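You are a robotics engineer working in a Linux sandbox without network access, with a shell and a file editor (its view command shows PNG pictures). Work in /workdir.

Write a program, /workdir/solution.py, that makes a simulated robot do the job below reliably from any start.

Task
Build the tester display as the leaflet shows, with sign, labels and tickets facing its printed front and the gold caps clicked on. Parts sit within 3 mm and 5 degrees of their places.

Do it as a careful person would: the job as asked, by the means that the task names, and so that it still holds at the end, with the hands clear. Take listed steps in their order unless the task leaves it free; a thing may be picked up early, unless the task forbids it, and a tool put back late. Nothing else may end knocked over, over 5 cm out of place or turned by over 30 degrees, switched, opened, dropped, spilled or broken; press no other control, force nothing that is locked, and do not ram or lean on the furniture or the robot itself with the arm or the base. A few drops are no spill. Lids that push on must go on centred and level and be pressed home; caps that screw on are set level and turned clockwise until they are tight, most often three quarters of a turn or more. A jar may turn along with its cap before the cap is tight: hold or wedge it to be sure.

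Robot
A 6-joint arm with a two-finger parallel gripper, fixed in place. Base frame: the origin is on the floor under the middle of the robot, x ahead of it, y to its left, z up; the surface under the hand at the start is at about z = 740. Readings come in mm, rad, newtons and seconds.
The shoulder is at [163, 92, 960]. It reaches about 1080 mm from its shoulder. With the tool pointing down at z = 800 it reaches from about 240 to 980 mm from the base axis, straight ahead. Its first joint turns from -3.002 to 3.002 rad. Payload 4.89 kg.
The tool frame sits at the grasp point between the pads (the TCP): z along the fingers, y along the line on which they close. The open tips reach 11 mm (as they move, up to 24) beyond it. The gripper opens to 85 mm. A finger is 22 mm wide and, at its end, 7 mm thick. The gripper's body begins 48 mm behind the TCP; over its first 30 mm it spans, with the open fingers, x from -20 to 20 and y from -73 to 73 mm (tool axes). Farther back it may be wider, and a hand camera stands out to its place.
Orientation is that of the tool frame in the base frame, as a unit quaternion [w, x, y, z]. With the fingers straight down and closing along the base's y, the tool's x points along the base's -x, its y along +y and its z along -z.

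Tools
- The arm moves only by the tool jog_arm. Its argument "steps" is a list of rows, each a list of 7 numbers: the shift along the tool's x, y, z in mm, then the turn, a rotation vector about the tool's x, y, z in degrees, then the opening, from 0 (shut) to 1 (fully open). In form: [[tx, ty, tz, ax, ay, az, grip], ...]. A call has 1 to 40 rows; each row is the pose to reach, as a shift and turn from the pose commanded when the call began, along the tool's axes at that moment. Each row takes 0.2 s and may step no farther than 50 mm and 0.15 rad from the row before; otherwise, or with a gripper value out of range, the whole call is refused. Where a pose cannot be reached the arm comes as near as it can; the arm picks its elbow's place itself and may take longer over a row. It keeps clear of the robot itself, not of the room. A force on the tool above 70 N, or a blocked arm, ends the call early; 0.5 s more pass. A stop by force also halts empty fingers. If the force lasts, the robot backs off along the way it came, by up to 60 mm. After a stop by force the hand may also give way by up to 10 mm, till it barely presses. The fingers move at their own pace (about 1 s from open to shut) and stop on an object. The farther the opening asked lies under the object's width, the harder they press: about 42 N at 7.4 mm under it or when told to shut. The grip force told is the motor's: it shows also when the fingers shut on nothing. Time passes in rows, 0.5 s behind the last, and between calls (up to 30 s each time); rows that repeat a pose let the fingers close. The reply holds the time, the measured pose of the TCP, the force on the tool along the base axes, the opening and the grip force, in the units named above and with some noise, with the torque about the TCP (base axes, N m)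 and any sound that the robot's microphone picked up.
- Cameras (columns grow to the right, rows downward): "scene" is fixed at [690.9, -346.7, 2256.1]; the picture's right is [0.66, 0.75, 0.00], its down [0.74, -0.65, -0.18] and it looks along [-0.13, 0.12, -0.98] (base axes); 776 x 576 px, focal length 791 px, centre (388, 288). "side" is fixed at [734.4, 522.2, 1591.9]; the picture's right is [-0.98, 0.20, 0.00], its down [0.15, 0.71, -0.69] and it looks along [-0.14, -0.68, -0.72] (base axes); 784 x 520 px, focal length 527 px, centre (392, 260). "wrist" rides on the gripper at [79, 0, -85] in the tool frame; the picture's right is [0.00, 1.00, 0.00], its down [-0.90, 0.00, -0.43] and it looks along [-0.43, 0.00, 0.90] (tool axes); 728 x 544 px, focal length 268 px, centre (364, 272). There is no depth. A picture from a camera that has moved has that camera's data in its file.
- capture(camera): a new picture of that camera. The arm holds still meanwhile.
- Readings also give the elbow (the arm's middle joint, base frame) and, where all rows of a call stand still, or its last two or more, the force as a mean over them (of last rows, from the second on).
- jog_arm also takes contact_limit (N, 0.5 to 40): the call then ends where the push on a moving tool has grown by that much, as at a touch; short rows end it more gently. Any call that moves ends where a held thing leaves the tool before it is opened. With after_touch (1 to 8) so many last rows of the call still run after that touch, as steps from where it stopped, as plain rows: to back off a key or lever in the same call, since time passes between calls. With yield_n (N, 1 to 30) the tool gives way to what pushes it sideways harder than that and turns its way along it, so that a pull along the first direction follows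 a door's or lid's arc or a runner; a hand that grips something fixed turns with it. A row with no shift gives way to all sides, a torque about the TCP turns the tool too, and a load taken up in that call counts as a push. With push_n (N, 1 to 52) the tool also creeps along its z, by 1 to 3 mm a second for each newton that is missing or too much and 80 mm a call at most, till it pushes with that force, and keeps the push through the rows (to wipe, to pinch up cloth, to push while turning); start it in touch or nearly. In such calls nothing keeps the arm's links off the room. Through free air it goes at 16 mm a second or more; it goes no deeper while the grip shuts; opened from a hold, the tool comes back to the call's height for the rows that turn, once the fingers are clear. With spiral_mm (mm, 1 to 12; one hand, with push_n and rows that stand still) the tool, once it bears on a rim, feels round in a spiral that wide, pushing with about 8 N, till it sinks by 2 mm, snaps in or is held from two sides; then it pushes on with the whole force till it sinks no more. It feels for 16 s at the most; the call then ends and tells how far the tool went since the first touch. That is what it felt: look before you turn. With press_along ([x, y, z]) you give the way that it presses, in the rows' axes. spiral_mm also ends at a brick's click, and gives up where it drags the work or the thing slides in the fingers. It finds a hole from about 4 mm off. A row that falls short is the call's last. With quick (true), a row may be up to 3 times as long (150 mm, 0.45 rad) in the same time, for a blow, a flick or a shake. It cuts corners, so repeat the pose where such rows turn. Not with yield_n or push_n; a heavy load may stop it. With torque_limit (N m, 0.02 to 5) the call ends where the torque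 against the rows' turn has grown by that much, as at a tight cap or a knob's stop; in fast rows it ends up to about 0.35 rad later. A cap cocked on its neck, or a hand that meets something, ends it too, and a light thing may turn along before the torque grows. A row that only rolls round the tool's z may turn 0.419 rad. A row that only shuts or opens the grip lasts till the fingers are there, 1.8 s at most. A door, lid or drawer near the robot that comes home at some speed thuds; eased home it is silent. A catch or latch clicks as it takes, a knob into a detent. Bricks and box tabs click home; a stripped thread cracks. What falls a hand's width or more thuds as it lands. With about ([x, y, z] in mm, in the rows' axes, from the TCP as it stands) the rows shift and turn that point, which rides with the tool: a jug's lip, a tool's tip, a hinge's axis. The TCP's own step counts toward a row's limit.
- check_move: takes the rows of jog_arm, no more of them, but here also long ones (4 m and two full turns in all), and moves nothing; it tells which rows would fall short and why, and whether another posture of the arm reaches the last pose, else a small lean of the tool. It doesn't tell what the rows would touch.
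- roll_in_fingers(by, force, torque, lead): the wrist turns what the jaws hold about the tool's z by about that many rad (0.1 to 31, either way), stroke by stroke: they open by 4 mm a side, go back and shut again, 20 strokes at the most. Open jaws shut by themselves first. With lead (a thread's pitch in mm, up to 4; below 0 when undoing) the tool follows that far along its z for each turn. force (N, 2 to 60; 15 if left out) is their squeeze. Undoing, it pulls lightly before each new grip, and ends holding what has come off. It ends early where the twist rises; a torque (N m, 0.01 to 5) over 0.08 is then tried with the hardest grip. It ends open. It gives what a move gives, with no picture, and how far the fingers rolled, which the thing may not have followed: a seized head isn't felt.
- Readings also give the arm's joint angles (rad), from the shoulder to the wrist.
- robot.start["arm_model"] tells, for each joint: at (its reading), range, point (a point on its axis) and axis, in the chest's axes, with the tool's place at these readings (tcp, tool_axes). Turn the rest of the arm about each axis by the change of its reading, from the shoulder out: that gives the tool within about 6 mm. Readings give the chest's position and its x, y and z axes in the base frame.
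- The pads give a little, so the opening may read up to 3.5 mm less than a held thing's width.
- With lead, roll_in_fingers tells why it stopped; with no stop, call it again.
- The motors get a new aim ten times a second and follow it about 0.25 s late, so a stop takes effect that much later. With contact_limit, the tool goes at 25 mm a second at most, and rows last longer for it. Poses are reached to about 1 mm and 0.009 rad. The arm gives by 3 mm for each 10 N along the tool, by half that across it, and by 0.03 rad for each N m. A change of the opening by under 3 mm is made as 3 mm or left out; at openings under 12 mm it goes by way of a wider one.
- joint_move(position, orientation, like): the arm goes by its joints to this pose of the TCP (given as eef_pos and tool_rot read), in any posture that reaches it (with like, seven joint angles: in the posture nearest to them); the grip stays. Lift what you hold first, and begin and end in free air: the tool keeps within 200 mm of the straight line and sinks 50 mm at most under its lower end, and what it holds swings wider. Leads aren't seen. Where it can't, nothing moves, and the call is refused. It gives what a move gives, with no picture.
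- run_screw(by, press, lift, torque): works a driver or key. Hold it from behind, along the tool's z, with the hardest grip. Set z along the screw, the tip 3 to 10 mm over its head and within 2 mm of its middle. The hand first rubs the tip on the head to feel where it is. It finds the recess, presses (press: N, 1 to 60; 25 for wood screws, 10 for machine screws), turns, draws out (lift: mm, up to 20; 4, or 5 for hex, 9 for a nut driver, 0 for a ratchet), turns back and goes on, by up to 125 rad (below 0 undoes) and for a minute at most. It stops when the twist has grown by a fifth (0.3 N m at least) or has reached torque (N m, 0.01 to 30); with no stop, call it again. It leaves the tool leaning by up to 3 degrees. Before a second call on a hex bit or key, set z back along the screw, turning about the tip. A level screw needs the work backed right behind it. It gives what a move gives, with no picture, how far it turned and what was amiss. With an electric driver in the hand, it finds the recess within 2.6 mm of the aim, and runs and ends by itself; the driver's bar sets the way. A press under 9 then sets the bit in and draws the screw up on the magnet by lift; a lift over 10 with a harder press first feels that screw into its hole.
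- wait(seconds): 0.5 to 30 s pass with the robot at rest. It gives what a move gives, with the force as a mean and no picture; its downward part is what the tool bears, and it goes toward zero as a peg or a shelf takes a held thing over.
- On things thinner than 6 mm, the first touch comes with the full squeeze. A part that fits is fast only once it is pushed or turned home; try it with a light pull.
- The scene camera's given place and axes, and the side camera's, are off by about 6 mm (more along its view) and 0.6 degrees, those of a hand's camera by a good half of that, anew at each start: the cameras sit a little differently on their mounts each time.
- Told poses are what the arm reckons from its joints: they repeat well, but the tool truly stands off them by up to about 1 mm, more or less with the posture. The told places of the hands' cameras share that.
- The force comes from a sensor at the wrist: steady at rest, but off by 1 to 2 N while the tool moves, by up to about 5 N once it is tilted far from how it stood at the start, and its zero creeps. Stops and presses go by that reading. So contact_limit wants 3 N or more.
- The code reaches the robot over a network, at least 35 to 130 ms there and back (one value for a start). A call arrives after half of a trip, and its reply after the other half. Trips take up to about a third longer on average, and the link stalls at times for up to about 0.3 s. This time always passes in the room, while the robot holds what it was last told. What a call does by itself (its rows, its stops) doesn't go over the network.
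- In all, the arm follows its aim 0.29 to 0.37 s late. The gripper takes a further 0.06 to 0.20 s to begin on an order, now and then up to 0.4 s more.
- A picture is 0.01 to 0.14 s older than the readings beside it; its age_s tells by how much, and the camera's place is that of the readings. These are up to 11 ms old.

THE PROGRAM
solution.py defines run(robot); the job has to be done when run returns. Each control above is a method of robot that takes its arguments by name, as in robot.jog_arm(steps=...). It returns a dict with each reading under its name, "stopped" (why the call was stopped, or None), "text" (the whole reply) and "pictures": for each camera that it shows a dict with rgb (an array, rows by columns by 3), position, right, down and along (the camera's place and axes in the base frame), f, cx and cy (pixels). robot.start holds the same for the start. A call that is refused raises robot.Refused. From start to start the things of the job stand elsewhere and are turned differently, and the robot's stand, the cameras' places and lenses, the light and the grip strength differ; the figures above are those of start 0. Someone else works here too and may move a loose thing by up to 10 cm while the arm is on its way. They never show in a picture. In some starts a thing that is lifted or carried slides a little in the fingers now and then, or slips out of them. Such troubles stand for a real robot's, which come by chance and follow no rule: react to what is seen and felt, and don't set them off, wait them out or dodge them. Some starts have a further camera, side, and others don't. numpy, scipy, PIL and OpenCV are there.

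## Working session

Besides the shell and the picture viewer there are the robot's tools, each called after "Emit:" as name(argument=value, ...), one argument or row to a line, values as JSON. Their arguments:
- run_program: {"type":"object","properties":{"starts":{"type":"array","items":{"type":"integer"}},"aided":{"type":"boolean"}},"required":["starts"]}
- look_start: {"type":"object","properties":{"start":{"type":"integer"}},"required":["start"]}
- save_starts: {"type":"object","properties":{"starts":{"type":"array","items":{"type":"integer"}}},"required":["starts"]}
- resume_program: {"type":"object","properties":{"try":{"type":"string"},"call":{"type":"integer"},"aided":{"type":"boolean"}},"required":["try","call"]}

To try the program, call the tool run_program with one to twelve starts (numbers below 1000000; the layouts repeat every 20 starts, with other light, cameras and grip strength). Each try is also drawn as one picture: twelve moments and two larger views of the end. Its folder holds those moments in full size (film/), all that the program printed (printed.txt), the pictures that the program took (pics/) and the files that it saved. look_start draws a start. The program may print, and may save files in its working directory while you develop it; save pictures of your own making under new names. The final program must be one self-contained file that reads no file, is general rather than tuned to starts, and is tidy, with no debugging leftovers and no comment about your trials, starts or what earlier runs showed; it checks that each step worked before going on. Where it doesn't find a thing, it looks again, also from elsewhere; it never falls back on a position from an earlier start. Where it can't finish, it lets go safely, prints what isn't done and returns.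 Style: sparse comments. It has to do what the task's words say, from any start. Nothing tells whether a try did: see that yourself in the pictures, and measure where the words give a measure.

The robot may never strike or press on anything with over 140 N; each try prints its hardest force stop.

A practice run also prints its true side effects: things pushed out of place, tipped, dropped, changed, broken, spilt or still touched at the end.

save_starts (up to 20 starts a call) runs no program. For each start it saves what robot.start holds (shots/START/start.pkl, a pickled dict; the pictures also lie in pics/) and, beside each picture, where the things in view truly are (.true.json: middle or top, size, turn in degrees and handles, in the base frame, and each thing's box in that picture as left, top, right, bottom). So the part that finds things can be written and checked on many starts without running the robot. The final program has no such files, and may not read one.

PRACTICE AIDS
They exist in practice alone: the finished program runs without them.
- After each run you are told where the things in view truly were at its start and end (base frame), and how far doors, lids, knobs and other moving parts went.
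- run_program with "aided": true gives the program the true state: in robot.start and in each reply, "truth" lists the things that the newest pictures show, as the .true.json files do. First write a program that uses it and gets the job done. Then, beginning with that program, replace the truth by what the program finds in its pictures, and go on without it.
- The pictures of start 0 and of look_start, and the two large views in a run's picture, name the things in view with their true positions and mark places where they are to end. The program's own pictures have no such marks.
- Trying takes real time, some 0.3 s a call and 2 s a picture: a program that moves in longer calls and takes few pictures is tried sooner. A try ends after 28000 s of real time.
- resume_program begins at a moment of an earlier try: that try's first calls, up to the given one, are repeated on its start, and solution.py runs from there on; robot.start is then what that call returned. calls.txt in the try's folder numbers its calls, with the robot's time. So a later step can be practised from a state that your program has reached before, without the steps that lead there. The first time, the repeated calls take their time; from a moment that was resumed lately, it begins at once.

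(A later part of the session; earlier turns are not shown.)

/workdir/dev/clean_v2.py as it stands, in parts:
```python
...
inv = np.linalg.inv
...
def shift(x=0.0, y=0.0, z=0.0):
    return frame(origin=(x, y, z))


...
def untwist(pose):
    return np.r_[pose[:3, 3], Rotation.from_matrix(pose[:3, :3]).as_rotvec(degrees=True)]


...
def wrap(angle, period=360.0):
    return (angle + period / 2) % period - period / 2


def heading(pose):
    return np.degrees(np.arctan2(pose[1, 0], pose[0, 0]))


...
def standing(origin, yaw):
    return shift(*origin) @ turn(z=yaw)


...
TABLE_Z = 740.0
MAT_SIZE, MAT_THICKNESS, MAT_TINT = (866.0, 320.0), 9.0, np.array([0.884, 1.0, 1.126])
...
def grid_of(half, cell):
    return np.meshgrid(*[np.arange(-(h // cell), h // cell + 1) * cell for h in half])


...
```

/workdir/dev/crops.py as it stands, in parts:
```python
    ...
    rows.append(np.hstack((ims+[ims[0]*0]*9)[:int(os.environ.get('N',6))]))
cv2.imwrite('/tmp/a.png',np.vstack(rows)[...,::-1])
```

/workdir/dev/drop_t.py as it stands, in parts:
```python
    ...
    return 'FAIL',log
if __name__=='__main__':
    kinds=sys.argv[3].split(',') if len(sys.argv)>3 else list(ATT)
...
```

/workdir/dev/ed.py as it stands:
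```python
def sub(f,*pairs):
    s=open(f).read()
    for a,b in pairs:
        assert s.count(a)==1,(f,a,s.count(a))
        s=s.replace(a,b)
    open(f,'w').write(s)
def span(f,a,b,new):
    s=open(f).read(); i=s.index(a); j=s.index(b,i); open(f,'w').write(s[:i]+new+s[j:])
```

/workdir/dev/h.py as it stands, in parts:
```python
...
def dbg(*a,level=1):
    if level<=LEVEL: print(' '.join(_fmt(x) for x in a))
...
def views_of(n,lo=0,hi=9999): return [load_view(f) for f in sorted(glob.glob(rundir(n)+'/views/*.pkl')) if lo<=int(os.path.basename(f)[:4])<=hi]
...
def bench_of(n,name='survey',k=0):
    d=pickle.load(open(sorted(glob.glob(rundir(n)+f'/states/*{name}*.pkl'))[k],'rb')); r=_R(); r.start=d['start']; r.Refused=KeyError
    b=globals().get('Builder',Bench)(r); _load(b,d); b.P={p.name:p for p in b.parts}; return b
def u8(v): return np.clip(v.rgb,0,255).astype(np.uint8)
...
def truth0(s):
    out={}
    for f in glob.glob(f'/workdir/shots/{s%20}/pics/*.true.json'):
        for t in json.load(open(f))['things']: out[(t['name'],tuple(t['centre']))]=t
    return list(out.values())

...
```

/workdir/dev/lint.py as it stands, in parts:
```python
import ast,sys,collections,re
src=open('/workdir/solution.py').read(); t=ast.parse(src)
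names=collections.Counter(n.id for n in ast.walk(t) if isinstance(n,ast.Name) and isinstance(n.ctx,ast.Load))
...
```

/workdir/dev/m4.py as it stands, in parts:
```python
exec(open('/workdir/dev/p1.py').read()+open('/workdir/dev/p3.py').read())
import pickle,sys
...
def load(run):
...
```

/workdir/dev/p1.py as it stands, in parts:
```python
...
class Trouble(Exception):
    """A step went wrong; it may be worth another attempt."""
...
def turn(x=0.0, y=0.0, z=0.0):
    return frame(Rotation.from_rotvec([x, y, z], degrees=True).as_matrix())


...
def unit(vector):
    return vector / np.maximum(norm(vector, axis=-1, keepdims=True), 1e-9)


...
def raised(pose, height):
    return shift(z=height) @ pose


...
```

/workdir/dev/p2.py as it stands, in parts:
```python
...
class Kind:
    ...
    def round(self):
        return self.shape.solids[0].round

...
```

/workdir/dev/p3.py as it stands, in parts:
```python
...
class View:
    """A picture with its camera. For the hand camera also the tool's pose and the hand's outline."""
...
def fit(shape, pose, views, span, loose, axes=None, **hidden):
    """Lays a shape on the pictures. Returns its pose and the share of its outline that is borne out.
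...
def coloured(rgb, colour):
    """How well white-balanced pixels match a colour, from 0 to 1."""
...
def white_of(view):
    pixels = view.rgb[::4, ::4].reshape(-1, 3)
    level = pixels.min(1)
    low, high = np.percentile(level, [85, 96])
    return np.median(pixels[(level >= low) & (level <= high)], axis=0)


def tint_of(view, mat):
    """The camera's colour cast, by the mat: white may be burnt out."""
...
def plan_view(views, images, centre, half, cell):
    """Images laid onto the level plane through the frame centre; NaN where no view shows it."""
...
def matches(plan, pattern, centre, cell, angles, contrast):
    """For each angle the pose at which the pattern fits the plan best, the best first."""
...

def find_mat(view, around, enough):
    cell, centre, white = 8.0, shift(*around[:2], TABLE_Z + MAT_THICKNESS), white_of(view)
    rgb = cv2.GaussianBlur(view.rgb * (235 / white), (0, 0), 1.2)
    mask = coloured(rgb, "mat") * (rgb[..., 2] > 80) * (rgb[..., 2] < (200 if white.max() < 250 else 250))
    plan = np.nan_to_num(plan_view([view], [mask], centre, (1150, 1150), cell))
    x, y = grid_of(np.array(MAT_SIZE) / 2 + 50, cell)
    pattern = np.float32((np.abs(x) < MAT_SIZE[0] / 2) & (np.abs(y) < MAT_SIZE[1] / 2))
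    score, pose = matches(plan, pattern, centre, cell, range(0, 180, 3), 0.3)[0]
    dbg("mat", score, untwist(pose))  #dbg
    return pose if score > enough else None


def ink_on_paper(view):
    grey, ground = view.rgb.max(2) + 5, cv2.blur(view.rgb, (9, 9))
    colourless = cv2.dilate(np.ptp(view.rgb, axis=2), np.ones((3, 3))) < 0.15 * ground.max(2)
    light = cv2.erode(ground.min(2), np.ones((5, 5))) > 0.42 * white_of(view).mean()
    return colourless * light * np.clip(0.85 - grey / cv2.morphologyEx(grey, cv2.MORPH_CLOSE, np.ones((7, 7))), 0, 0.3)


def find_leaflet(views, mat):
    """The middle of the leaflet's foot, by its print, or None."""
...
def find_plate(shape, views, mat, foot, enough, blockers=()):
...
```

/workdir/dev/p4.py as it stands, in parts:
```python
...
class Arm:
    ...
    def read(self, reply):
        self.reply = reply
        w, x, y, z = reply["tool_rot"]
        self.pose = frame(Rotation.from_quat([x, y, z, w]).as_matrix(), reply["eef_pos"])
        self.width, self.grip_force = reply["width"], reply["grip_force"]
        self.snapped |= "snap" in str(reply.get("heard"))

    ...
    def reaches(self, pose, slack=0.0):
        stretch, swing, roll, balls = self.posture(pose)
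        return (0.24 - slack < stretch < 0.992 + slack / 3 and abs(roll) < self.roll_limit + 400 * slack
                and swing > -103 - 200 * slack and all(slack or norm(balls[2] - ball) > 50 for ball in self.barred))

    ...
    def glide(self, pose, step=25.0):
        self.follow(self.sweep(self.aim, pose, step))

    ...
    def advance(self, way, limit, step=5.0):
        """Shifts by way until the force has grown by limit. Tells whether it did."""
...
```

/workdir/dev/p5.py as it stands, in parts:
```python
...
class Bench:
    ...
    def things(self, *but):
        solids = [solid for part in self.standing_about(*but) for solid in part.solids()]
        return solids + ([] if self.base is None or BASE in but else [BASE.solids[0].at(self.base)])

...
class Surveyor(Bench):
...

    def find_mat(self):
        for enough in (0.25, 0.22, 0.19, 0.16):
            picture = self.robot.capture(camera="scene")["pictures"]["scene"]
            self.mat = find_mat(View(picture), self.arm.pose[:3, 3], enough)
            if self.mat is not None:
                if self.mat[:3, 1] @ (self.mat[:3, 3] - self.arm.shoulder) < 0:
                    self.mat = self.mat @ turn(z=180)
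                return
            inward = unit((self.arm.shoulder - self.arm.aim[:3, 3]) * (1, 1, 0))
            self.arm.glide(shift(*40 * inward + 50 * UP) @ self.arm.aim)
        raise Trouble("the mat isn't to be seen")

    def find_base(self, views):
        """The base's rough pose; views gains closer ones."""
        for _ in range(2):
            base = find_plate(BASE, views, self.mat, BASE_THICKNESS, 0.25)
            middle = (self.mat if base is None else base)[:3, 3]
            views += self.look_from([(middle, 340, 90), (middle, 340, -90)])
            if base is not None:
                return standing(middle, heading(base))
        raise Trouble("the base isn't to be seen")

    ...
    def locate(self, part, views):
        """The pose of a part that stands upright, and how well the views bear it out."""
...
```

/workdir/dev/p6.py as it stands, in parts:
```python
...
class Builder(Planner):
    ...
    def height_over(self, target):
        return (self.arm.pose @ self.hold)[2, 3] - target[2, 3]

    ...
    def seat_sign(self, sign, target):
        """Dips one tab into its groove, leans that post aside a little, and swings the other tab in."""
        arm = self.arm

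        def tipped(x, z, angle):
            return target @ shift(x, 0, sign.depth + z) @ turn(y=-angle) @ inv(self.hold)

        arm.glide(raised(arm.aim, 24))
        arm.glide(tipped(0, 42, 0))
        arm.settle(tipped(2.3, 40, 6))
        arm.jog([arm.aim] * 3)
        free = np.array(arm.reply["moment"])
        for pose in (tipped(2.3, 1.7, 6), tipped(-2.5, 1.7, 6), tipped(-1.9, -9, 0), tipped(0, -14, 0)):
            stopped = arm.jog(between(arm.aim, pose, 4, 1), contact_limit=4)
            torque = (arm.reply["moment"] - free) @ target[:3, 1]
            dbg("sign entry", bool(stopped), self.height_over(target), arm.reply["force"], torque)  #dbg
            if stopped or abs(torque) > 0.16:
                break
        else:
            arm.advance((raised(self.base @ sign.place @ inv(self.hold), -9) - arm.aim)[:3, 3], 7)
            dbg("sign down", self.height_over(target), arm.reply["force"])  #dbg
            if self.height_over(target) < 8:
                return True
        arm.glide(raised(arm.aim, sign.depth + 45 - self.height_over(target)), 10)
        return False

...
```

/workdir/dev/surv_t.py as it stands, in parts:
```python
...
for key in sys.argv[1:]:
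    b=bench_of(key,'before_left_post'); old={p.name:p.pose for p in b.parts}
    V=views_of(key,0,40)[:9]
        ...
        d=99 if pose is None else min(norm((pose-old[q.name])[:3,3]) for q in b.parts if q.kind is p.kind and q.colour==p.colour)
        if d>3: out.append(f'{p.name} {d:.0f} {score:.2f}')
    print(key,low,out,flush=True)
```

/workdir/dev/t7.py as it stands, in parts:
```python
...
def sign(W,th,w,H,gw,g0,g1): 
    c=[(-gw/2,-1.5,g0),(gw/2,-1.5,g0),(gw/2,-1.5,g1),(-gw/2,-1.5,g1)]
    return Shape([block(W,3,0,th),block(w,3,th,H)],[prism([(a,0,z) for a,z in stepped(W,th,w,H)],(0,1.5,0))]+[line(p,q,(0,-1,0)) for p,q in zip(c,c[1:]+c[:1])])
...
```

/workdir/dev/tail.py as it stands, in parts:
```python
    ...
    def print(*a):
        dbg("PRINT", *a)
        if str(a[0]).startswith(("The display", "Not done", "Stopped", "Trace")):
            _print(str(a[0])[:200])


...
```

Emit:
resume_program(
  try="040_start289",
  call=100,
  aided=true,
)

```text
start 289: the program ran to its end; ended at 222 s after 3 calls; force stops 0; side effects: display sign is still touched; picture: runs/042_start289/film.png
truly, at the start (base frame, mm): shelf support middle [963.0, 107.0, 796.0], turned -135.0 degrees; grooved post middle [1030.0, 40.0, 862.0], turned -135.0 degrees; shelf support middle [921.0, 65.0, 796.0], turned -135.0 degrees; grooved post middle [988.0, -2.0, 862.0], turned -135.0 degrees; display shelf middle [706.0, -152.0, 758.0], turned 53.0 degrees; header sign middle [1050.0, -113.0, 797.0], turned -135.0 degrees; pink tester middle [579.0, -547.0, 793.0], turned 122.0 degrees; teal tester middle [687.0, -465.0, 793.0], turned -147.0 degrees; orange tester middle [549.0, -603.0, 793.0], turned -120.0 degrees; purple tester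 middle [641.0, -511.0, 793.0], turned -141.0 degrees; green cream pot middle [471.0, -420.0, 767.0], turned 153.0 degrees; green name ticket middle [443.0, -363.0, 767.0], turned -135.0 degrees; blue cream pot middle [600.0, -368.0, 767.0], turned -45.0 degrees; blue name ticket middle [390.0, -416.0, 767.0], turned -135.0 degrees; brown cream pot middle [582.0, -446.0, 767.0], turned 178.0 degrees; brown name ticket middle [496.0, -310.0, 767.0], turned -135.0 degrees
truly, at the end (base frame, mm): shelf support middle [963.0, 107.0, 796.0], turned -135.0 degrees; grooved post middle [768.0, -408.0, 866.0], turned 45.0 degrees; shelf support middle [921.0, 65.0, 796.0], turned -135.0 degrees; grooved post middle [920.0, -256.0, 866.0], turned -135.0 degrees; display shelf middle [706.0, -152.0, 758.0], turned 53.0 degrees; header sign middle [844.0, -330.0, 1013.0], turned -135.0 degrees; pink tester middle [579.0, -547.0, 793.0], turned 122.0 degrees; teal tester middle [687.0, -465.0, 793.0], turned -147.0 degrees; orange tester middle [549.0, -603.0, 793.0], turned -120.0 degrees; purple tester middle [641.0, -511.0, 793.0], turned -141.0 degrees; green cream pot middle [471.0, -420.0, 767.0], turned 154.0 degrees; green name ticket middle [443.0, -363.0, 767.0], turned -135.0 degrees; blue cream pot middle [600.0, -368.0, 767.0], turned -45.0 degrees; blue name ticket middle [390.0, -416.0, 767.0], turned -135.0 degrees; brown cream pot middle [582.0, -446.0, 767.0], turned 178.0 degrees; brown name ticket middle [496.0, -310.0, 767.0], turned -135.0 degrees
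[  25.2   -1.2 1049.4] [-0.094, 0.895, 0.369, 0.233] [-0.1, 1.5, -1.0] [-0.16, -0.07, -0.04] 2.8 32.7 None None
grooved post [107.5   0.  866. ] 45.0 0 [757.0, 976.0]
grooved post [-107.5    0.   866. ] -135.0 0 [757.0, 976.0]
header sign [  -1.4   -1.4 1013. ] -135.0 6 [959.0, 1068.0]
```

Emit:
resume_program(
  try="040_start289",
  call=102,
  aided=true,
)

```text
start 289: the program ran to its end; ended at 226 s after 3 calls; force stops 0; side effects: display sign is still touched; picture: runs/043_start289/film.png
truly, at the start (base frame, mm): shelf support middle [963.0, 107.0, 796.0], turned -135.0 degrees; grooved post middle [1030.0, 40.0, 862.0], turned -135.0 degrees; shelf support middle [921.0, 65.0, 796.0], turned -135.0 degrees; grooved post middle [988.0, -2.0, 862.0], turned -135.0 degrees; display shelf middle [706.0, -152.0, 758.0], turned 53.0 degrees; header sign middle [1050.0, -113.0, 797.0], turned -135.0 degrees; pink tester middle [579.0, -547.0, 793.0], turned 122.0 degrees; teal tester middle [687.0, -465.0, 793.0], turned -147.0 degrees; orange tester middle [549.0, -603.0, 793.0], turned -120.0 degrees; purple tester middle [641.0, -511.0, 793.0], turned -141.0 degrees; green cream pot middle [471.0, -420.0, 767.0], turned 153.0 degrees; green name ticket middle [443.0, -363.0, 767.0], turned -135.0 degrees; blue cream pot middle [600.0, -368.0, 767.0], turned -45.0 degrees; blue name ticket middle [390.0, -416.0, 767.0], turned -135.0 degrees; brown cream pot middle [582.0, -446.0, 767.0], turned 178.0 degrees; brown name ticket middle [496.0, -310.0, 767.0], turned -135.0 degrees
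truly, at the end (base frame, mm): shelf support middle [963.0, 107.0, 796.0], turned -135.0 degrees; grooved post middle [768.0, -408.0, 866.0], turned 45.0 degrees; shelf support middle [921.0, 65.0, 796.0], turned -135.0 degrees; grooved post middle [920.0, -256.0, 866.0], turned -135.0 degrees; display shelf middle [706.0, -152.0, 758.0], turned 53.0 degrees; header sign middle [844.0, -332.0, 1003.0], turned -135.0 degrees; pink tester middle [579.0, -547.0, 793.0], turned 122.0 degrees; teal tester middle [687.0, -465.0, 793.0], turned -147.0 degrees; orange tester middle [549.0, -603.0, 793.0], turned -120.0 degrees; purple tester middle [641.0, -511.0, 793.0], turned -141.0 degrees; green cream pot middle [471.0, -420.0, 767.0], turned 154.0 degrees; green name ticket middle [443.0, -363.0, 767.0], turned -135.0 degrees; blue cream pot middle [600.0, -368.0, 767.0], turned -45.0 degrees; blue name ticket middle [390.0, -416.0, 767.0], turned -135.0 degrees; brown cream pot middle [582.0, -446.0, 767.0], turned 178.0 degrees; brown name ticket middle [496.0, -310.0, 767.0], turned -135.0 degrees
[ 2.9600e+01 -4.0000e-01  1.0364e+03] [-0.113, 0.883, 0.363, 0.276] [0.3, 1.2, -1.1] [-0.1, -0.01, -0.02] 2.8 32.7 None None
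grooved post [107.5   0.  866. ] 45.0 0 [757.0, 976.0]
grooved post [-107.5    0.   866. ] -135.0 0 [757.0, 976.0]
header sign [  -0.    0. 1003.] -135.0 0 [959.0, 1048.0]
```

Emit:
resume_program(
  try="040_start289",
  call=103,
  aided=true,
)

```text
start 289: the program ran to its end; ended at 227 s after 3 calls; force stops 0; side effects: display sign is still touched; picture: runs/044_start289/film.png
truly, at the start (base frame, mm): shelf support middle [963.0, 107.0, 796.0], turned -135.0 degrees; grooved post middle [1030.0, 40.0, 862.0], turned -135.0 degrees; shelf support middle [921.0, 65.0, 796.0], turned -135.0 degrees; grooved post middle [988.0, -2.0, 862.0], turned -135.0 degrees; display shelf middle [706.0, -152.0, 758.0], turned 53.0 degrees; header sign middle [1050.0, -113.0, 797.0], turned -135.0 degrees; pink tester middle [579.0, -547.0, 793.0], turned 122.0 degrees; teal tester middle [687.0, -465.0, 793.0], turned -147.0 degrees; orange tester middle [549.0, -603.0, 793.0], turned -120.0 degrees; purple tester middle [641.0, -511.0, 793.0], turned -141.0 degrees; green cream pot middle [471.0, -420.0, 767.0], turned 153.0 degrees; green name ticket middle [443.0, -363.0, 767.0], turned -135.0 degrees; blue cream pot middle [600.0, -368.0, 767.0], turned -45.0 degrees; blue name ticket middle [390.0, -416.0, 767.0], turned -135.0 degrees; brown cream pot middle [582.0, -446.0, 767.0], turned 178.0 degrees; brown name ticket middle [496.0, -310.0, 767.0], turned -135.0 degrees
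truly, at the end (base frame, mm): shelf support middle [963.0, 107.0, 796.0], turned -135.0 degrees; grooved post middle [768.0, -408.0, 867.0], turned 45.0 degrees; shelf support middle [921.0, 65.0, 796.0], turned -135.0 degrees; grooved post middle [920.0, -256.0, 866.0], turned -135.0 degrees; display shelf middle [706.0, -152.0, 758.0], turned 53.0 degrees; header sign middle [843.0, -333.0, 998.0], turned -135.0 degrees; pink tester middle [579.0, -547.0, 793.0], turned 122.0 degrees; teal tester middle [687.0, -465.0, 793.0], turned -147.0 degrees; orange tester middle [549.0, -603.0, 793.0], turned -120.0 degrees; purple tester middle [641.0, -511.0, 793.0], turned -141.0 degrees; green cream pot middle [471.0, -420.0, 767.0], turned 154.0 degrees; green name ticket middle [443.0, -363.0, 767.0], turned -135.0 degrees; blue cream pot middle [600.0, -368.0, 767.0], turned -45.0 degrees; blue name ticket middle [390.0, -416.0, 767.0], turned -135.0 degrees; brown cream pot middle [582.0, -446.0, 767.0], turned 178.0 degrees; brown name ticket middle [496.0, -310.0, 767.0], turned -135.0 degrees
[ 3.1100e+01 -4.0000e-01  1.0317e+03] [-0.113, 0.883, 0.363, 0.276] [0.2, 1.4, -1.4] [-0.11, -0.05, -0.05] 2.8 32.7 None None
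grooved post [107.5   0.  867. ] 45.0 0 [757.0, 976.0]
grooved post [-107.5    0.   866. ] -135.0 0 [757.0, 976.0]
header sign [  1.4   0.  998. ] -135.0 0 [954.0, 1043.0]
```

```bash
cd /workdir; cat > solution.py <<'E'
import numpy as np
from scipy.spatial.transform import Rotation
def run(robot):
    s = robot.start
    def uv(p, o=(844, -332)):
        d = np.array(p[:2]) - o
        return np.round([-(d[0] + d[1]) / 2 ** .5, (d[0] - d[1]) / 2 ** .5, p[2]], 2)
    w, x, y, z = s["tool_rot"]; R = Rotation.from_quat([x, y, z, w]).as_matrix()
    for i in range(9):
        step = R.T @ (0, 0, -7 if i < 8 else 0)
        s = robot.jog_arm(steps=[[*map(float, step), 0, 0, 0, 0]], contact_limit=7)
        s = robot.wait(seconds=0.5)
        r = robot.capture(camera="side")
        t = r.get("truth"); t = t["things"] if isinstance(t, dict) else t
        print(uv(s["eef_pos"]), uv(s["force"], 0), uv(s["moment"], 0), [(list(map(float, uv(x["centre"]).round(1))), x["tilt"], x["foot_top_z"]) for x in t if "sign" in x["name"] or "post" in x["name"]])
E
```

```text
(no output)
```

Emit:
resume_program(
  try="040_start289",
  call=103,
  aided=true,
)

```text
start 289: the program ran to its end; ended at 247 s after 27 calls; force stops 0; side effects: display sign is still touched; picture: runs/045_start289/film.png
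truly, at the start (base frame, mm): shelf support middle [963.0, 107.0, 796.0], turned -135.0 degrees; grooved post middle [1030.0, 40.0, 862.0], turned -135.0 degrees; shelf support middle [921.0, 65.0, 796.0], turned -135.0 degrees; grooved post middle [988.0, -2.0, 862.0], turned -135.0 degrees; display shelf middle [706.0, -152.0, 758.0], turned 53.0 degrees; header sign middle [1050.0, -113.0, 797.0], turned -135.0 degrees; pink tester middle [579.0, -547.0, 793.0], turned 122.0 degrees; teal tester middle [687.0, -465.0, 793.0], turned -147.0 degrees; orange tester middle [549.0, -603.0, 793.0], turned -120.0 degrees; purple tester middle [641.0, -511.0, 793.0], turned -141.0 degrees; green cream pot middle [471.0, -420.0, 767.0], turned 153.0 degrees; green name ticket middle [443.0, -363.0, 767.0], turned -135.0 degrees; blue cream pot middle [600.0, -368.0, 767.0], turned -45.0 degrees; blue name ticket middle [390.0, -416.0, 767.0], turned -135.0 degrees; brown cream pot middle [582.0, -446.0, 767.0], turned 178.0 degrees; brown name ticket middle [496.0, -310.0, 767.0], turned -135.0 degrees
truly, at the end (base frame, mm): shelf support middle [963.0, 107.0, 796.0], turned -135.0 degrees; grooved post middle [768.0, -409.0, 867.0], turned 45.0 degrees; shelf support middle [921.0, 65.0, 796.0], turned -135.0 degrees; grooved post middle [920.0, -256.0, 866.0], turned -135.0 degrees; display shelf middle [706.0, -152.0, 758.0], turned 53.0 degrees; header sign middle [843.0, -333.0, 951.0], turned -135.0 degrees; pink tester middle [579.0, -547.0, 793.0], turned 122.0 degrees; teal tester middle [687.0, -465.0, 793.0], turned -147.0 degrees; orange tester middle [549.0, -603.0, 793.0], turned -120.0 degrees; purple tester middle [641.0, -511.0, 793.0], turned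 -141.0 degrees; green cream pot middle [471.0, -420.0, 767.0], turned 154.0 degrees; green name ticket middle [443.0, -363.0, 767.0], turned -135.0 degrees; blue cream pot middle [600.0, -368.0, 767.0], turned -45.0 degrees; blue name ticket middle [390.0, -416.0, 767.0], turned -135.0 degrees; brown cream pot middle [582.0, -446.0, 767.0], turned 178.0 degrees; brown name ticket middle [496.0, -310.0, 767.0], turned -135.0 degrees
[ 3.1110e+01 -4.2000e-01  1.0239e+03] [-0.42 -0.99 -1.2 ] [ 0.13  0.04 -0.05] [([107.5, 0.0, 867.0], 0, [757.0, 976.0]), ([-107.5, 0.0, 866.0], 0, [757.0, 976.0]), ([1.4, 0.0, 991.0], 0, [946.0, 1036.0])]
[ 3.0970e+01 -4.2000e-01  1.0171e+03] [-1.48 -0.92 -0.7 ] [ 0.12 -0.13 -0.04] [([107.5, 0.0, 867.0], 0, [757.0, 976.0]), ([-107.5, 0.0, 866.0], 0, [757.0, 976.0]), ([1.4, 0.0, 984.0], 0, [939.0, 1028.0])]
[ 3.083e+01 -2.800e-01  1.010e+03] [-0.99 -0.85 -1.3 ] [ 0.11 -0.04 -0.03] [([107.5, 0.0, 867.0], 0, [757.0, 976.0]), ([-107.5, 0.0, 866.0], 0, [757.0, 976.0]), ([1.4, 0.0, 977.0], 0, [932.0, 1021.0])]
[ 3.0830e+01 -2.8000e-01  1.0031e+03] [-0.64 -1.06 -0.7 ] [ 0.13 -0.04 -0.05] [([107.5, 0.0, 867.0], 0, [757.0, 976.0]), ([-107.5, 0.0, 866.0], 0, [757.0, 976.0]), ([1.4, 0.0, 970.0], 0, [925.0, 1014.0])]
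[ 3.104e+01 -3.500e-01  9.959e+02] [-0.64 -0.92 -1.  ] [ 0.12 -0.02 -0.04] [([107.5, 0.0, 867.0], 0, [757.0, 976.0]), ([-107.5, 0.0, 866.0], 0, [757.0, 976.0]), ([1.4, 0.0, 963.0], 0, [918.0, 1007.0])]
[ 3.104e+01 -7.000e-02  9.887e+02] [-1.41 -0.99 -1.6 ] [ 0.13 -0.06 -0.04] [([107.5, 0.0, 867.0], 0, [757.0, 976.0]), ([-107.5, 0.0, 866.0], 0, [757.0, 976.0]), ([1.4, 0.0, 956.0], 0, [911.0, 1000.0])]
[ 3.125e+01 -2.800e-01  9.838e+02] [-1.06 -0.49  3.7 ] [ 0.06  0.11 -0.01] [([108.2, 0.7, 866.0], 0, [757.0, 976.0]), ([-107.5, 0.0, 866.0], 0, [757.0, 976.0]), ([1.4, 0.0, 951.0], 0, [907.0, 995.0])]
[ 3.132e+01 -3.500e-01  9.839e+02] [-0.99 -0.85 -0.5 ] [ 0.1  -0.03 -0.03] [([108.2, 0.7, 867.0], 0, [757.0, 976.0]), ([-107.5, 0.0, 866.0], 0, [757.0, 976.0]), ([1.4, 0.0, 951.0], 0, [907.0, 995.0])]
[ 3.132e+01 -3.500e-01  9.839e+02] [-1.27 -0.85 -0.7 ] [ 0.09 -0.05 -0.04] [([108.2, 0.7, 867.0], 0, [757.0, 976.0]), ([-107.5, 0.0, 866.0], 0, [757.0, 976.0]), ([1.4, 0.0, 951.0], 0, [907.0, 995.0])]
```

```bash
cd /workdir; cat > solution.py <<'E'
import numpy as np
from scipy.spatial.transform import Rotation
np.set_printoptions(suppress=True)
def run(robot):
    s = robot.start
    def uv(p, o=(844, -332)):
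        d = np.array(p[:2]) - o
        return np.round([-(d[0] + d[1]) / 2 ** .5, (d[0] - d[1]) / 2 ** .5, p[2]], 2)
    w, x, y, z = s["tool_rot"]; R = Rotation.from_quat([x, y, z, w]).as_matrix()
    for n in (9, -9, 10, -10, 12, -12, 12):
        step = R.T @ (0, 0, -4.6 * np.sign(n))
        s = robot.jog_arm(steps=[[*map(float, step * (k + 1)), 0, 0, 0, 0] for k in range(abs(n))], contact_limit=7)
        r = robot.capture(camera="side")
        t = r.get("truth"); t = t["things"] if isinstance(t, dict) else t
        print(n, bool(s["stopped"]), uv(s["eef_pos"]), uv(s["force"], 0), uv(s["moment"], 0), [(list(map(float, uv(x["centre"]).round(1))), x["tilt"], x["foot_top_z"]) for x in t if "sign" in x["name"] or "post" in x["name"]])
        if s["stopped"]: break
E
```

```text
(no output)
```

Emit:
resume_program(
  try="040_start289",
  call=103,
  aided=true,
)

```text
start 289: the program ran to its end; ended at 241 s after 10 calls; force stops 0; side effects: display sign is still touched; picture: runs/046_start289/film.png
truly, at the start (base frame, mm): shelf support middle [963.0, 107.0, 796.0], turned -135.0 degrees; grooved post middle [1030.0, 40.0, 862.0], turned -135.0 degrees; shelf support middle [921.0, 65.0, 796.0], turned -135.0 degrees; grooved post middle [988.0, -2.0, 862.0], turned -135.0 degrees; display shelf middle [706.0, -152.0, 758.0], turned 53.0 degrees; header sign middle [1050.0, -113.0, 797.0], turned -135.0 degrees; pink tester middle [579.0, -547.0, 793.0], turned 122.0 degrees; teal tester middle [687.0, -465.0, 793.0], turned -147.0 degrees; orange tester middle [549.0, -603.0, 793.0], turned -120.0 degrees; purple tester middle [641.0, -511.0, 793.0], turned -141.0 degrees; green cream pot middle [471.0, -420.0, 767.0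], turned 153.0 degrees; green name ticket middle [443.0, -363.0, 767.0], turned -135.0 degrees; blue cream pot middle [600.0, -368.0, 767.0], turned -45.0 degrees; blue name ticket middle [390.0, -416.0, 767.0], turned -135.0 degrees; brown cream pot middle [582.0, -446.0, 767.0], turned 178.0 degrees; brown name ticket middle [496.0, -310.0, 767.0], turned -135.0 degrees
truly, at the end (base frame, mm): shelf support middle [963.0, 107.0, 796.0], turned -135.0 degrees; grooved post middle [768.0, -409.0, 867.0], turned 45.0 degrees; shelf support middle [921.0, 65.0, 796.0], turned -135.0 degrees; grooved post middle [920.0, -256.0, 866.0], turned -135.0 degrees; display shelf middle [706.0, -152.0, 758.0], turned 53.0 degrees; header sign middle [843.0, -333.0, 951.0], turned -135.0 degrees; pink tester middle [579.0, -547.0, 793.0], turned 122.0 degrees; teal tester middle [687.0, -465.0, 793.0], turned -147.0 degrees; orange tester middle [549.0, -603.0, 793.0], turned -120.0 degrees; purple tester middle [641.0, -511.0, 793.0], turned -141.0 degrees; green cream pot middle [471.0, -420.0, 767.0], turned 154.0 degrees; green name ticket middle [443.0, -363.0, 767.0], turned -135.0 degrees; blue cream pot middle [600.0, -368.0, 767.0], turned -45.0 degrees; blue name ticket middle [390.0, -416.0, 767.0], turned -135.0 degrees; brown cream pot middle [582.0, -446.0, 767.0], turned 178.0 degrees; brown name ticket middle [496.0, -310.0, 767.0], turned -135.0 degrees
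9 False [ 30.97  -0.28 989.6 ] [-0.78 -0.92 -1.7 ] [ 0.11  0.01 -0.04] [([107.5, 0.0, 867.0], 0, [757.0, 976.0]), ([-107.5, 0.0, 866.0], 0, [757.0, 976.0]), ([1.4, 0.0, 957.0], 0, [912.0, 1001.0])]
-9 False [  30.76   -0.21 1031.3 ] [-0.92 -0.78 -1.6 ] [ 0.11 -0.01 -0.07] [([107.5, 0.0, 867.0], 0, [757.0, 976.0]), ([-107.5, 0.0, 866.0], 0, [757.0, 976.0]), ([1.4, 0.0, 998.0], 0, [954.0, 1043.0])]
10 False [ 30.62   0.07 985.6 ] [-1.27 -1.27 -1.4 ] [ 0.17 -0.04 -0.07] [([107.5, 0.0, 867.0], 0, [757.0, 976.0]), ([-107.5, 0.0, 866.0], 0, [757.0, 976.0]), ([0.7, 0.7, 952.0], 0, [908.0, 997.0])]
-10 False [  31.32   -0.64 1031.4 ] [-0.71 -0.99 -2.  ] [ 0.12  0.05 -0.08] [([107.5, 0.0, 867.0], 0, [757.0, 976.0]), ([-107.5, 0.0, 866.0], 0, [757.0, 976.0]), ([1.4, 0.0, 998.0], 0, [954.0, 1043.0])]
12 True [ 31.32  -0.21 983.8 ] [-1.56 -0.57 -0.1 ] [ 0.09 -0.11 -0.01] [([108.2, 0.7, 867.0], 0, [757.0, 976.0]), ([-107.5, 0.0, 866.0], 0, [757.0, 976.0]), ([1.4, 0.0, 951.0], 0, [907.0, 995.0])]
```

```bash
cd /workdir; sed -i 's/for n in (9, -9, 10, -10, 12, -12, 12):/for n in (12, -12) * 5:/; s/-4.6 \* np.sign(n)/-55 \/ 12 * np.sign(n)/; s/if s\["stopped"\]: break/if s["stopped"]: s = robot.jog_arm(steps=[[*map(float, R.T @ (0, 0, 976.7 - s["eef_pos"][2])) , 0, 0, 0, 0]] * 0 + [[0, 0, 0, 0, 0, 0, 0]]); break/' solution.py; python3 - <<'E'
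s=open('/workdir/solution.py').read()
s=s[:s.index("    for n in")]+'''    top = np.array(s["eef_pos"])
    for n, du in ((12, 0), (11, 0), (12, 0.6), (11, 0.6), (12, 1.2), (11, 1.2)):
        way = top + np.array([-du, -du, 0]) / 2 ** .5 - s["eef_pos"]
        if n != 12 or du:
            s = robot.jog_arm(steps=[[*map(float, R.T @ way * k / 8), 0, 0, 0, 0] for k in range(1, 9)])
        s = robot.jog_arm(steps=[[*map(float, R.T @ (0, 0, -55 * (k + 1) / n)), 0, 0, 0, 0] for k in range(n)], contact_limit=7)
        r = robot.capture(camera="side")
        t = r.get("truth"); t = t["things"] if isinstance(t, dict) else t
        print(n, bool(s["stopped"]), uv(s["eef_pos"]), uv(s["force"], 0), uv(s["moment"], 0), [(list(map(float, uv(x["centre"]).round(1))), x["tilt"], x["foot_top_z"]) for x in t if "sign" in x["name"] or "post" in x["name"]])
        if not s["stopped"]: break
'''
open('/workdir/solution.py','w').write(s)
E
```

```text
(no output)
```

Emit:
resume_program(
  try="040_start289",
  call=103,
  aided=true,
)

```text
start 289: the program ran to its end; ended at 258 s after 17 calls; force stops 0; side effects: display sign is still touched; picture: runs/047_start289/film.png
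truly, at the start (base frame, mm): shelf support middle [963.0, 107.0, 796.0], turned -135.0 degrees; grooved post middle [1030.0, 40.0, 862.0], turned -135.0 degrees; shelf support middle [921.0, 65.0, 796.0], turned -135.0 degrees; grooved post middle [988.0, -2.0, 862.0], turned -135.0 degrees; display shelf middle [706.0, -152.0, 758.0], turned 53.0 degrees; header sign middle [1050.0, -113.0, 797.0], turned -135.0 degrees; pink tester middle [579.0, -547.0, 793.0], turned 122.0 degrees; teal tester middle [687.0, -465.0, 793.0], turned -147.0 degrees; orange tester middle [549.0, -603.0, 793.0], turned -120.0 degrees; purple tester middle [641.0, -511.0, 793.0], turned -141.0 degrees; green cream pot middle [471.0, -420.0, 767.0], turned 153.0 degrees; green name ticket middle [443.0, -363.0, 767.0], turned -135.0 degrees; blue cream pot middle [600.0, -368.0, 767.0], turned -45.0 degrees; blue name ticket middle [390.0, -416.0, 767.0], turned -135.0 degrees; brown cream pot middle [582.0, -446.0, 767.0], turned 178.0 degrees; brown name ticket middle [496.0, -310.0, 767.0], turned -135.0 degrees
truly, at the end (base frame, mm): shelf support middle [963.0, 107.0, 796.0], turned -135.0 degrees; grooved post middle [767.0, -409.0, 867.0], turned 45.0 degrees; shelf support middle [921.0, 65.0, 796.0], turned -135.0 degrees; grooved post middle [920.0, -256.0, 866.0], turned -135.0 degrees; display shelf middle [706.0, -152.0, 758.0], turned 53.0 degrees; header sign middle [842.0, -334.0, 951.0], turned -135.0 degrees; pink tester middle [579.0, -547.0, 793.0], turned 122.0 degrees; teal tester middle [687.0, -465.0, 793.0], turned -147.0 degrees; orange tester middle [549.0, -603.0, 793.0], turned -120.0 degrees; purple tester middle [641.0, -511.0, 793.0], turned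 -141.0 degrees; green cream pot middle [471.0, -420.0, 767.0], turned 154.0 degrees; green name ticket middle [443.0, -363.0, 767.0], turned -135.0 degrees; blue cream pot middle [600.0, -368.0, 767.0], turned -45.0 degrees; blue name ticket middle [390.0, -416.0, 767.0], turned -135.0 degrees; brown cream pot middle [582.0, -446.0, 767.0], turned 178.0 degrees; brown name ticket middle [496.0, -310.0, 767.0], turned -135.0 degrees
12 True [ 31.04  -0.21 983.8 ] [-1.41 -0.99  0.  ] [ 0.13 -0.09 -0.05] [([108.2, 0.7, 866.0], 0, [757.0, 976.0]), ([-108.2, 0.7, 867.0], 0, [757.0, 976.0]), ([0.7, 0.7, 951.0], 0, [907.0, 995.0])]
11 True [ 31.47  -0.64 984.  ] [-1.34 -1.06  0.1 ] [ 0.13 -0.06 -0.06] [([107.5, 0.0, 867.0], 0, [757.0, 976.0]), ([-107.5, 0.0, 866.0], 0, [757.0, 976.0]), ([1.4, 0.0, 951.0], 0, [907.0, 995.0])]
12 True [ 31.18  -0.21 984.  ] [-1.2  -0.92  0.1 ] [ 0.13 -0.07 -0.03] [([108.2, 0.7, 867.0], 0, [757.0, 976.0]), ([-107.5, 0.0, 866.0], 0, [757.0, 976.0]), ([1.4, 0.0, 951.0], 0, [907.0, 995.0])]
11 True [ 31.54  -0.57 983.8 ] [-1.13 -0.99  0.1 ] [ 0.13 -0.02 -0.05] [([108.2, 0.7, 867.0], 1, [757.0, 976.0]), ([-107.5, 0.0, 866.0], 0, [757.0, 976.0]), ([1.4, 0.0, 951.0], 0, [907.0, 995.0])]
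12 True [ 32.74  -0.35 984.2 ] [-0.92 -1.34 -0.6 ] [ 0.18  0.02 -0.08] [([108.9, 0.0, 867.0], 1, [757.0, 976.0]), ([-107.5, 0.0, 866.0], 0, [757.0, 976.0]), ([2.8, 0.0, 951.0], 0, [907.0, 995.0])]
11 True [ 32.74  -0.21 984.  ] [-0.99 -0.71  0.3 ] [ 0.1  -0.03 -0.02] [([108.9, 0.0, 867.0], 1, [757.0, 976.0]), ([-107.5, 0.0, 866.0], 0, [757.0, 976.0]), ([2.8, 0.0, 951.0], 0, [907.0, 995.0])]
```

```bash
cd /workdir; export OMP_NUM_THREADS=1 OPENBLAS_NUM_THREADS=1; cp dev/clean_v2.py solution.py; grep -h "sign down" runs/0[23]*/dbg.txt | awk '{for(i=1;i<=NF;i++) if($i=="down") print $(i+1)}' | sort -n | awk '{a[NR]=$1} END {print NR, a[1],a[2],a[3],a[4],a[int(NR/2)],a[NR-3],a[NR-2],a[NR-1],a[NR]}'; grep -h -B1 "sign down" runs/0[23]*/dbg.txt | grep jog | grep -vc "stopped"
python3 - <<'E'
exec(open('/workdir/dev/ed.py').read())
span('dev/p3.py','def find_mat(view','def ink_on_paper','''def find_mat(view, around):
    """How well a picture bears out the mat's likeliest pose, and that pose."""
    cell, centre, white = 8.0, shift(*around[:2], TABLE_Z + MAT_THICKNESS), white_of(view)
    x, y = grid_of(np.array(MAT_SIZE) / 2 + 50, cell)
    pattern = np.float32((np.abs(x) < MAT_SIZE[0] / 2) & (np.abs(y) < MAT_SIZE[1] / 2))
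    rgb, burnt_out, found = cv2.GaussianBlur(view.rgb / white, (0, 0), 1.2), white.max() > 250, []
    shade = (rgb[..., 1] > 0.3) & (rgb[..., 1] < (0.96 if burnt_out else 0.78))
    for warmth in (0, 0.06, 0.12) if burnt_out else (0,):
        mask = shade * coloured(235 * rgb * (1 - warmth, 1, 1 + warmth), "mat")
        plan = np.nan_to_num(plan_view([view], [mask], centre, (1150, 1150), cell))
        found += matches(plan, pattern, centre, cell, range(0, 180, 3), 0.3)
    return max(found, key=lambda match: match[0])


''')
E
cat > dev/mat_t.py <<'E'
exec(open('dev/h.py').read())
cam,level=sys.argv[1],float(sys.argv[2])
starts=sorted(int(s) for s in os.listdir('shots'))[::int(sys.argv[3]) if len(sys.argv)>3 else 1]
res=[]
for s in starts:
    st=pickle.load(open(f'shots/{s}/start.pkl','rb'))
    if cam not in st['pictures']: continue
    T=[t for f in glob.glob(f'shots/{s}/pics/*.true.json') for t in json.load(open(f))['things'] if t['name']=='header sign']
    if not T: T=[t for t in truth0(s) if t['name']=='header sign']
    true=standing(np.r_[T[0]['centre'][:2],749],-135)@shift(307,-127)
    v=View(st['pictures'][cam])
    if level and white_of(v).max()<250: v.rgb=np.float32(np.minimum(v.rgb*level/white_of(v)[1],255))
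    score,pose=find_mat(v,np.array(st["eef_pos"])); e=untwist(inv(true)@pose); a=wrap(heading(inv(true)@pose),180)
    res.append((round(score,2),s,round(e[0]),round(e[1]),round(a)))
res.sort()
bad=[r for r in res if max(abs(r[2]),abs(r[3]))>40 or abs(r[4])>6]
print(cam,level,len(res),'median',res[len(res)//2][0],'lowest',res[:4],'\n  bad',len(bad),bad[-5:])
E
(python3 dev/mat_t.py scene 0; python3 dev/mat_t.py scene 280 2; python3 dev/mat_t.py wrist 0) > /tmp/o1 2>&1 & (python3 dev/mat_t.py scene 365 2; python3 dev/mat_t.py scene 420 2; python3 dev/mat_t.py side 0) ; wait; cat /tmp/o1
```

```text
100 -3.49 -2.48 -2.17 -2.12 -0.32 1.70 2.58 2.76 3.13
0
scene 365.0 60 median 0.42 lowest [(0.31, 148, -11, 13, 3), (0.33, 12, -3, -2, 0), (0.33, 1071, -13, 13, 0), (0.35, 1001, -5, -16, 3)] 
  bad 2 [(0.4, 261, 92, -112, 21), (0.42, 1023, 76, -71, 0)]
scene 420.0 60 median 0.3 lowest [(0.18, 1071, -13, 5, 0), (0.2, 148, -9, 5, 0), (0.23, 1027, 259, -243, 87), (0.24, 8, 277, -265, 90)] 
  bad 20 [(0.33, 1059, 275, -482, 3), (0.35, 1057, 26, -446, -6), (0.36, 0, 2, 48, 3), (0.37, 261, 9, -143, 3), (0.42, 1023, 76, -71, 0)]
side 0.0 120 median 0.4 lowest [(0.35, 1092, -12, -6, 0), (0.36, 1094, 4, -9, 0), (0.37, 14, -5, 16, 0), (0.37, 1060, 2, -2, 0)] 
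  bad 1 [(0.48, 1015, -967, -362, -15)]
scene 0.0 120 median 0.42 lowest [(0.3, 152, 3, 1, 0), (0.3, 1036, -6, -2, 0), (0.31, 1075, 4, -10, 0), (0.31, 1080, -3, 4, 0)] 
  bad 1 [(0.42, 1023, 76, -71, 0)]
scene 280.0 60 median 0.42 lowest [(0.34, 1075, 8, -40, 3), (0.35, 148, -10, -11, 3), (0.35, 1001, -10, -6, 0), (0.35, 1031, 66, -30, 6)] 
  bad 4 [(0.35, 1031, 66, -30, 6), (0.39, 261, 125, -106, 9), (0.41, 16, 47, -13, 0), (0.42, 1023, 76, -71, 0)]
wrist 0.0 120 median 0.34 lowest [(0.19, 1008, 2, -4, 0), (0.21, 1026, -826, -582, -6), (0.23, 4, -342, -430, -27), (0.23, 1070, -231, -8, 0)] 
  bad 49 [(0.36, 11, -88, -14, 3), (0.36, 1089, -872, -480, -15), (0.37, 1000, -104, -7, 3), (0.38, 152, -75, -14, 3), (0.38, 1087, -65, -1, 3)]
```

```bash
cd /workdir; export OMP_NUM_THREADS=1 OPENBLAS_NUM_THREADS=1; python3 - <<'E'
exec(open('/workdir/dev/ed.py').read())
span('dev/p3.py','def find_mat(view','def ink_on_paper','''def find_mat(view, around):
    """How well a picture bears out the mat's likeliest pose, and that pose. Burnt-out white hides a warm cast."""
    cell, centre, white = 8.0, shift(*around[:2], TABLE_Z + MAT_THICKNESS), white_of(view)
    x, y = grid_of(np.array(MAT_SIZE) / 2 + 50, cell)
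    pattern = np.float32((np.abs(x) < MAT_SIZE[0] / 2) & (np.abs(y) < MAT_SIZE[1] / 2))
    rgb, burnt_out, found = cv2.GaussianBlur(view.rgb / white, (0, 0), 1.2), white.max() > 250, []
    shade = (rgb[..., 1] > 0.3) & (rgb[..., 1] < (0.96 if burnt_out else 0.78))
    for warmth in (0, 0.03, 0.06, 0.09) if burnt_out else (0,):
        mask = shade * coloured(235 * rgb * (1 - warmth, 1, 1 + warmth), "mat")
        plan = np.nan_to_num(plan_view([view], [mask], centre, (1150, 1150), cell))
        found.append(matches(plan, pattern, centre, cell, range(0, 180, 3), 0.3)[0])
        if found[-1][0] > 0.3:
            break
    return max(found, key=lambda match: match[0])


''')
span('dev/p5.py','    def find_mat(self):','    def find_base','''    def find_mat(self):
        arm, found = self.arm, []
        for camera in ("scene", "scene", "scene", "scene", "wrist"):
            found.append(find_mat(View(self.robot.capture(camera=camera)["pictures"][camera]), arm.pose[:3, 3]))
            if found[-1][0] > 0.25:
                break
            back = shift(*40 * unit((arm.shoulder - arm.aim[:3, 3]) * (1, 1, 0)) + 50 * UP) @ arm.aim
            if arm.reaches(back) and norm(back[:2, 3] - arm.shoulder[:2]) > 330 and back[2, 3] < TABLE_Z + 560:
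                arm.glide(back)
        score, mat = max(found, key=lambda match: match[0])
        dbg("mat", score, untwist(mat))  #dbg
        if score < 0.16:
            raise Trouble("the mat isn't to be seen")
        self.mat = mat @ turn(z=180 * (mat[:3, 1] @ (mat[:3, 3] - arm.shoulder) < 0))

''')
sub('dev/p6.py',("""            arm.advance((raised(self.base @ sign.place @ inv(self.hold), -9) - arm.aim)[:3, 3], 7)
            dbg("sign down", self.height_over(target), arm.reply["force"])  #dbg
            if self.height_over(target) < 8:
""","""            landed = arm.advance((raised(self.base @ sign.place @ inv(self.hold), -9) - arm.aim)[:3, 3], 7)
            dbg("sign down", self.height_over(target), arm.reply["force"])  #dbg
            if landed and -4.5 < self.height_over(target) < 8:
"""))
E
(python3 dev/mat_t.py scene 0; python3 dev/mat_t.py scene 280 2; python3 dev/mat_t.py scene 320 2) > /tmp/o1 2>&1 & (python3 dev/mat_t.py scene 365 2; python3 dev/mat_t.py scene 400 2; python3 - <<'E'
exec(open('dev/h.py').read())
true=standing(np.r_[979,-255,749],-135)@shift(307,-127)
for k in ('001','003','005','011'):
    f=f'runs/040_start298/pics/{k}_scene'; d=json.load(open(f+'.json')); d['rgb']=cv2.imread(f+'.png')[...,::-1]
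    s,p=find_mat(View(d),np.array([400,-400,1000.])); print(round(s,2),untwist(inv(true)@p).round())
E
) ; wait; cat /tmp/o1; sed -n '/def finish/,$p' dev/p6.py
```

```text
scene 365.0 60 median 0.38 lowest [(0.14, 1071, -373, 21, 0), (0.27, 1075, 4, -10, 0), (0.3, 148, -19, 13, 3), (0.3, 1031, -9, 1, 0)] 
  bad 1 [(0.14, 1071, -373, 21, 0)]
scene 400.0 60 median 0.32 lowest [(0.13, 1071, -217, 19, -6), (0.2, 148, -17, 5, 0), (0.21, 1075, -309, -48, -21), (0.25, 1007, 20, 8, 0)] 
  bad 4 [(0.13, 1071, -217, 19, -6), (0.21, 1075, -309, -48, -21), (0.32, 1059, 700, -149, -21), (0.37, 261, 63, -123, 21)]
0.38 [ 13.  12.   0.   0.   0. 180.]
0.41 [ 13.  12.   0.   0.   0. 180.]
0.42 [ 13.   4.   0.   0.   0. 180.]
0.42 [ 13.   4.   0.   0.   0. 180.]
scene 0.0 120 median 0.42 lowest [(0.3, 152, 3, 1, 0), (0.3, 1036, -6, -2, 0), (0.31, 1075, 4, -10, 0), (0.31, 1080, -3, 4, 0)] 
  bad 0 []
scene 280.0 60 median 0.38 lowest [(0.31, 1075, 12, -10, 0), (0.31, 1091, -19, -16, 0), (0.32, 1031, -4, -10, 3), (0.33, 148, -17, 5, 0)] 
  bad 0 []
scene 320.0 60 median 0.38 lowest [(0.13, 1071, -245, -62, -21), (0.3, 1075, 12, -10, 0), (0.31, 148, -19, 13, 3), (0.31, 1031, -4, -10, 3)] 
  bad 1 [(0.13, 1071, -245, -62, -21)]
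    def finish(self):
        """Lets go safely, takes the hand clear, and tells what isn't done."""
        if self.base is not None:
            with contextlib.suppress(Trouble):
                self.free_hand()
            with contextlib.suppress(Trouble):
                self.arm.grip(FULL_OPENING)
                clear = self.vantage(self.base[:3, 3], 420, 0, 20)
                if clear is not None:
                    self.travel(clear)
        wanting = [f"the {part.name} {part.flaw if part.done else 'is not in its place'}"
                   for part in self.parts if part.flaw or not part.done]
        print("Not done: " + "; ".join(wanting) + "." if wanting else "The display is built.")


def run(robot):
    builder = Builder(robot)
    _S["builder"] = builder  #dbg
    try:
        builder.build()
    except Trouble as trouble:
        print(f"Stopped: {trouble}.")
    finally:
        builder.finish()
```

```bash
cd /workdir; export OMP_NUM_THREADS=1 OPENBLAS_NUM_THREADS=1; sed -i 's/for warmth in (0, 0.03, 0.06, 0.09) if/for warmth in (0, 0.03, 0.06, 0.09, 0.12) if/' dev/p3.py; sed -i 's/if landed and -4.5 < self/if landed and -5 < self/' dev/p6.py; python3 dev/mat_t.py scene 365 2
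cat > dev/burn_t.py <<'E'
exec(open('dev/h.py').read())
LEVEL=0
L=float(sys.argv[1])
def burn(b,V,L):
    w=white_of(V[0])/b.balance
    for v in V: v.rgb=np.float32(np.minimum(v.rgb/b.balance*L/w[1],255))
    c,V[0].camera=V[0].camera,V[0].told
    g=balance_of(V[0],b.mat) if 'balance_of' in globals() else WHITE/white_of(V[0])[1]/tint_of(V[0],b.mat)
    V[0].camera=c
    for v in V: v.rgb=np.float32(v.rgb*g)
if __name__=='__main__':
  for key in sys.argv[2:]:
    b=bench_of(key,'before_left_post'); old={p.name:p.pose for p in b.parts}
    A=views_of(key,0,40)[:14]; V=A[:9]
    for v in A: v.camera=v.told@b.error
    burn(b,A,L)
    if os.environ.get('SHOW'): cv2.imwrite('/tmp/a.png',np.hstack([u8(V[1]),u8(A[10])])[...,::-1])
    base=find_plate(BASE,V[:7],b.mat,BASE_THICKNESS,0.25)
    sh=[round(fit(BASE,b.base@shift(2,2),[v],(3,3,2,0,0,.4),(20,20,9,1,1,2),blockers=b.things(BASE))[1],2) for v in A]
    lf=find_leaflet(V,b.mat)
    print(key,'base',None if base is None else untwist(inv(b.base)@base).round()[[0,1,5]],list(map(float,sh)),'leaflet',None if lf is None else untwist(inv(b.leaflet)@lf).round()[[0,1,5]])
    for p in b.parts: p.pose=p.home=None
    b.surveyed=False; out=[]; low=(9,'')
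    order = (SHELF, POST, SIGN, TESTER, SUPPORT, POT, CAP, TICKET, CUP)
    for p in sorted(b.parts,key=lambda p:order.index(p.kind)):
        pose,score=b.locate(p,V); p.pose=pose if score>.42 else None
        low=min(low,(round(float(score),2),p.name))
        d=99 if pose is None else min(norm((pose-old[q.name])[:3,3]) for q in b.parts if q.kind is p.kind and q.colour==p.colour)
        if d>3 or score<.55: out.append(f'{p.name} {d:.0f} {score:.2f}')
    print('  ',low,out,flush=True)
E
(python3 dev/burn_t.py 300 22/204 22/205 23/213 > /tmp/o1 2>&1 &); SHOW=1 python3 dev/burn_t.py 365 22/204 22/205 23/213; sleep 5; cat /tmp/o1
```

```text
scene 365.0 60 median 0.38 lowest [(0.3, 148, -19, 13, 3), (0.3, 1031, -9, 1, 0), (0.32, 261, 9, 8, 0), (0.32, 1015, -7, -7, 0)] 
  bad 0 []
22/204 base [ 0.  0. -0.] [0.84, 0.76, 0.62, 0.65, 0.62, 0.62, 0.67, 0.76, 0.65, 0.76, 0.72, 0.82, 0.79, 0.61] leaflet [ 8.  0. -0.]
   (0.45, 'right cap') ['left cap 1 0.53', 'right cap 0 0.45']
22/205 base [ 0. -0. -0.] [0.84, 0.86, 0.89, 0.91, 0.83, 0.82, 0.84, 0.95, 0.94, 0.85, 0.87, 0.94, 0.87, 0.87] leaflet None
   (0.71, 'right cap') []
23/213 base [-0. -0.  0.] [0.89, 0.91, 0.86, 0.88, 0.83, 0.82, 0.83, 0.92, 0.95, 0.86, 0.89, 0.95, 0.91, 0.87] leaflet None
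   (0.65, 'right cap') []
22/204 base [ 0.  0. -0.] [0.91, 0.86, 0.82, 0.83, 0.79, 0.77, 0.81, 0.91, 0.9, 0.88, 0.85, 0.9, 0.94, 0.78] leaflet [ 4.  0. -0.]
   (0.68, 'sign') []
22/205 base [ 0. -0. -0.] [0.89, 0.92, 0.97, 0.99, 0.94, 0.86, 0.88, 0.99, 0.98, 0.95, 0.92, 0.97, 0.97, 0.96] leaflet [-8. -0.  0.]
   (0.77, 'sign') []
23/213 base [-0. -0.  0.] [0.92, 0.99, 0.97, 0.91, 0.9, 0.91, 0.87, 0.96, 0.99, 0.97, 0.95, 0.99, 0.99, 0.99] leaflet [-0. -3. -1.]
   (0.78, 'sign') []
```

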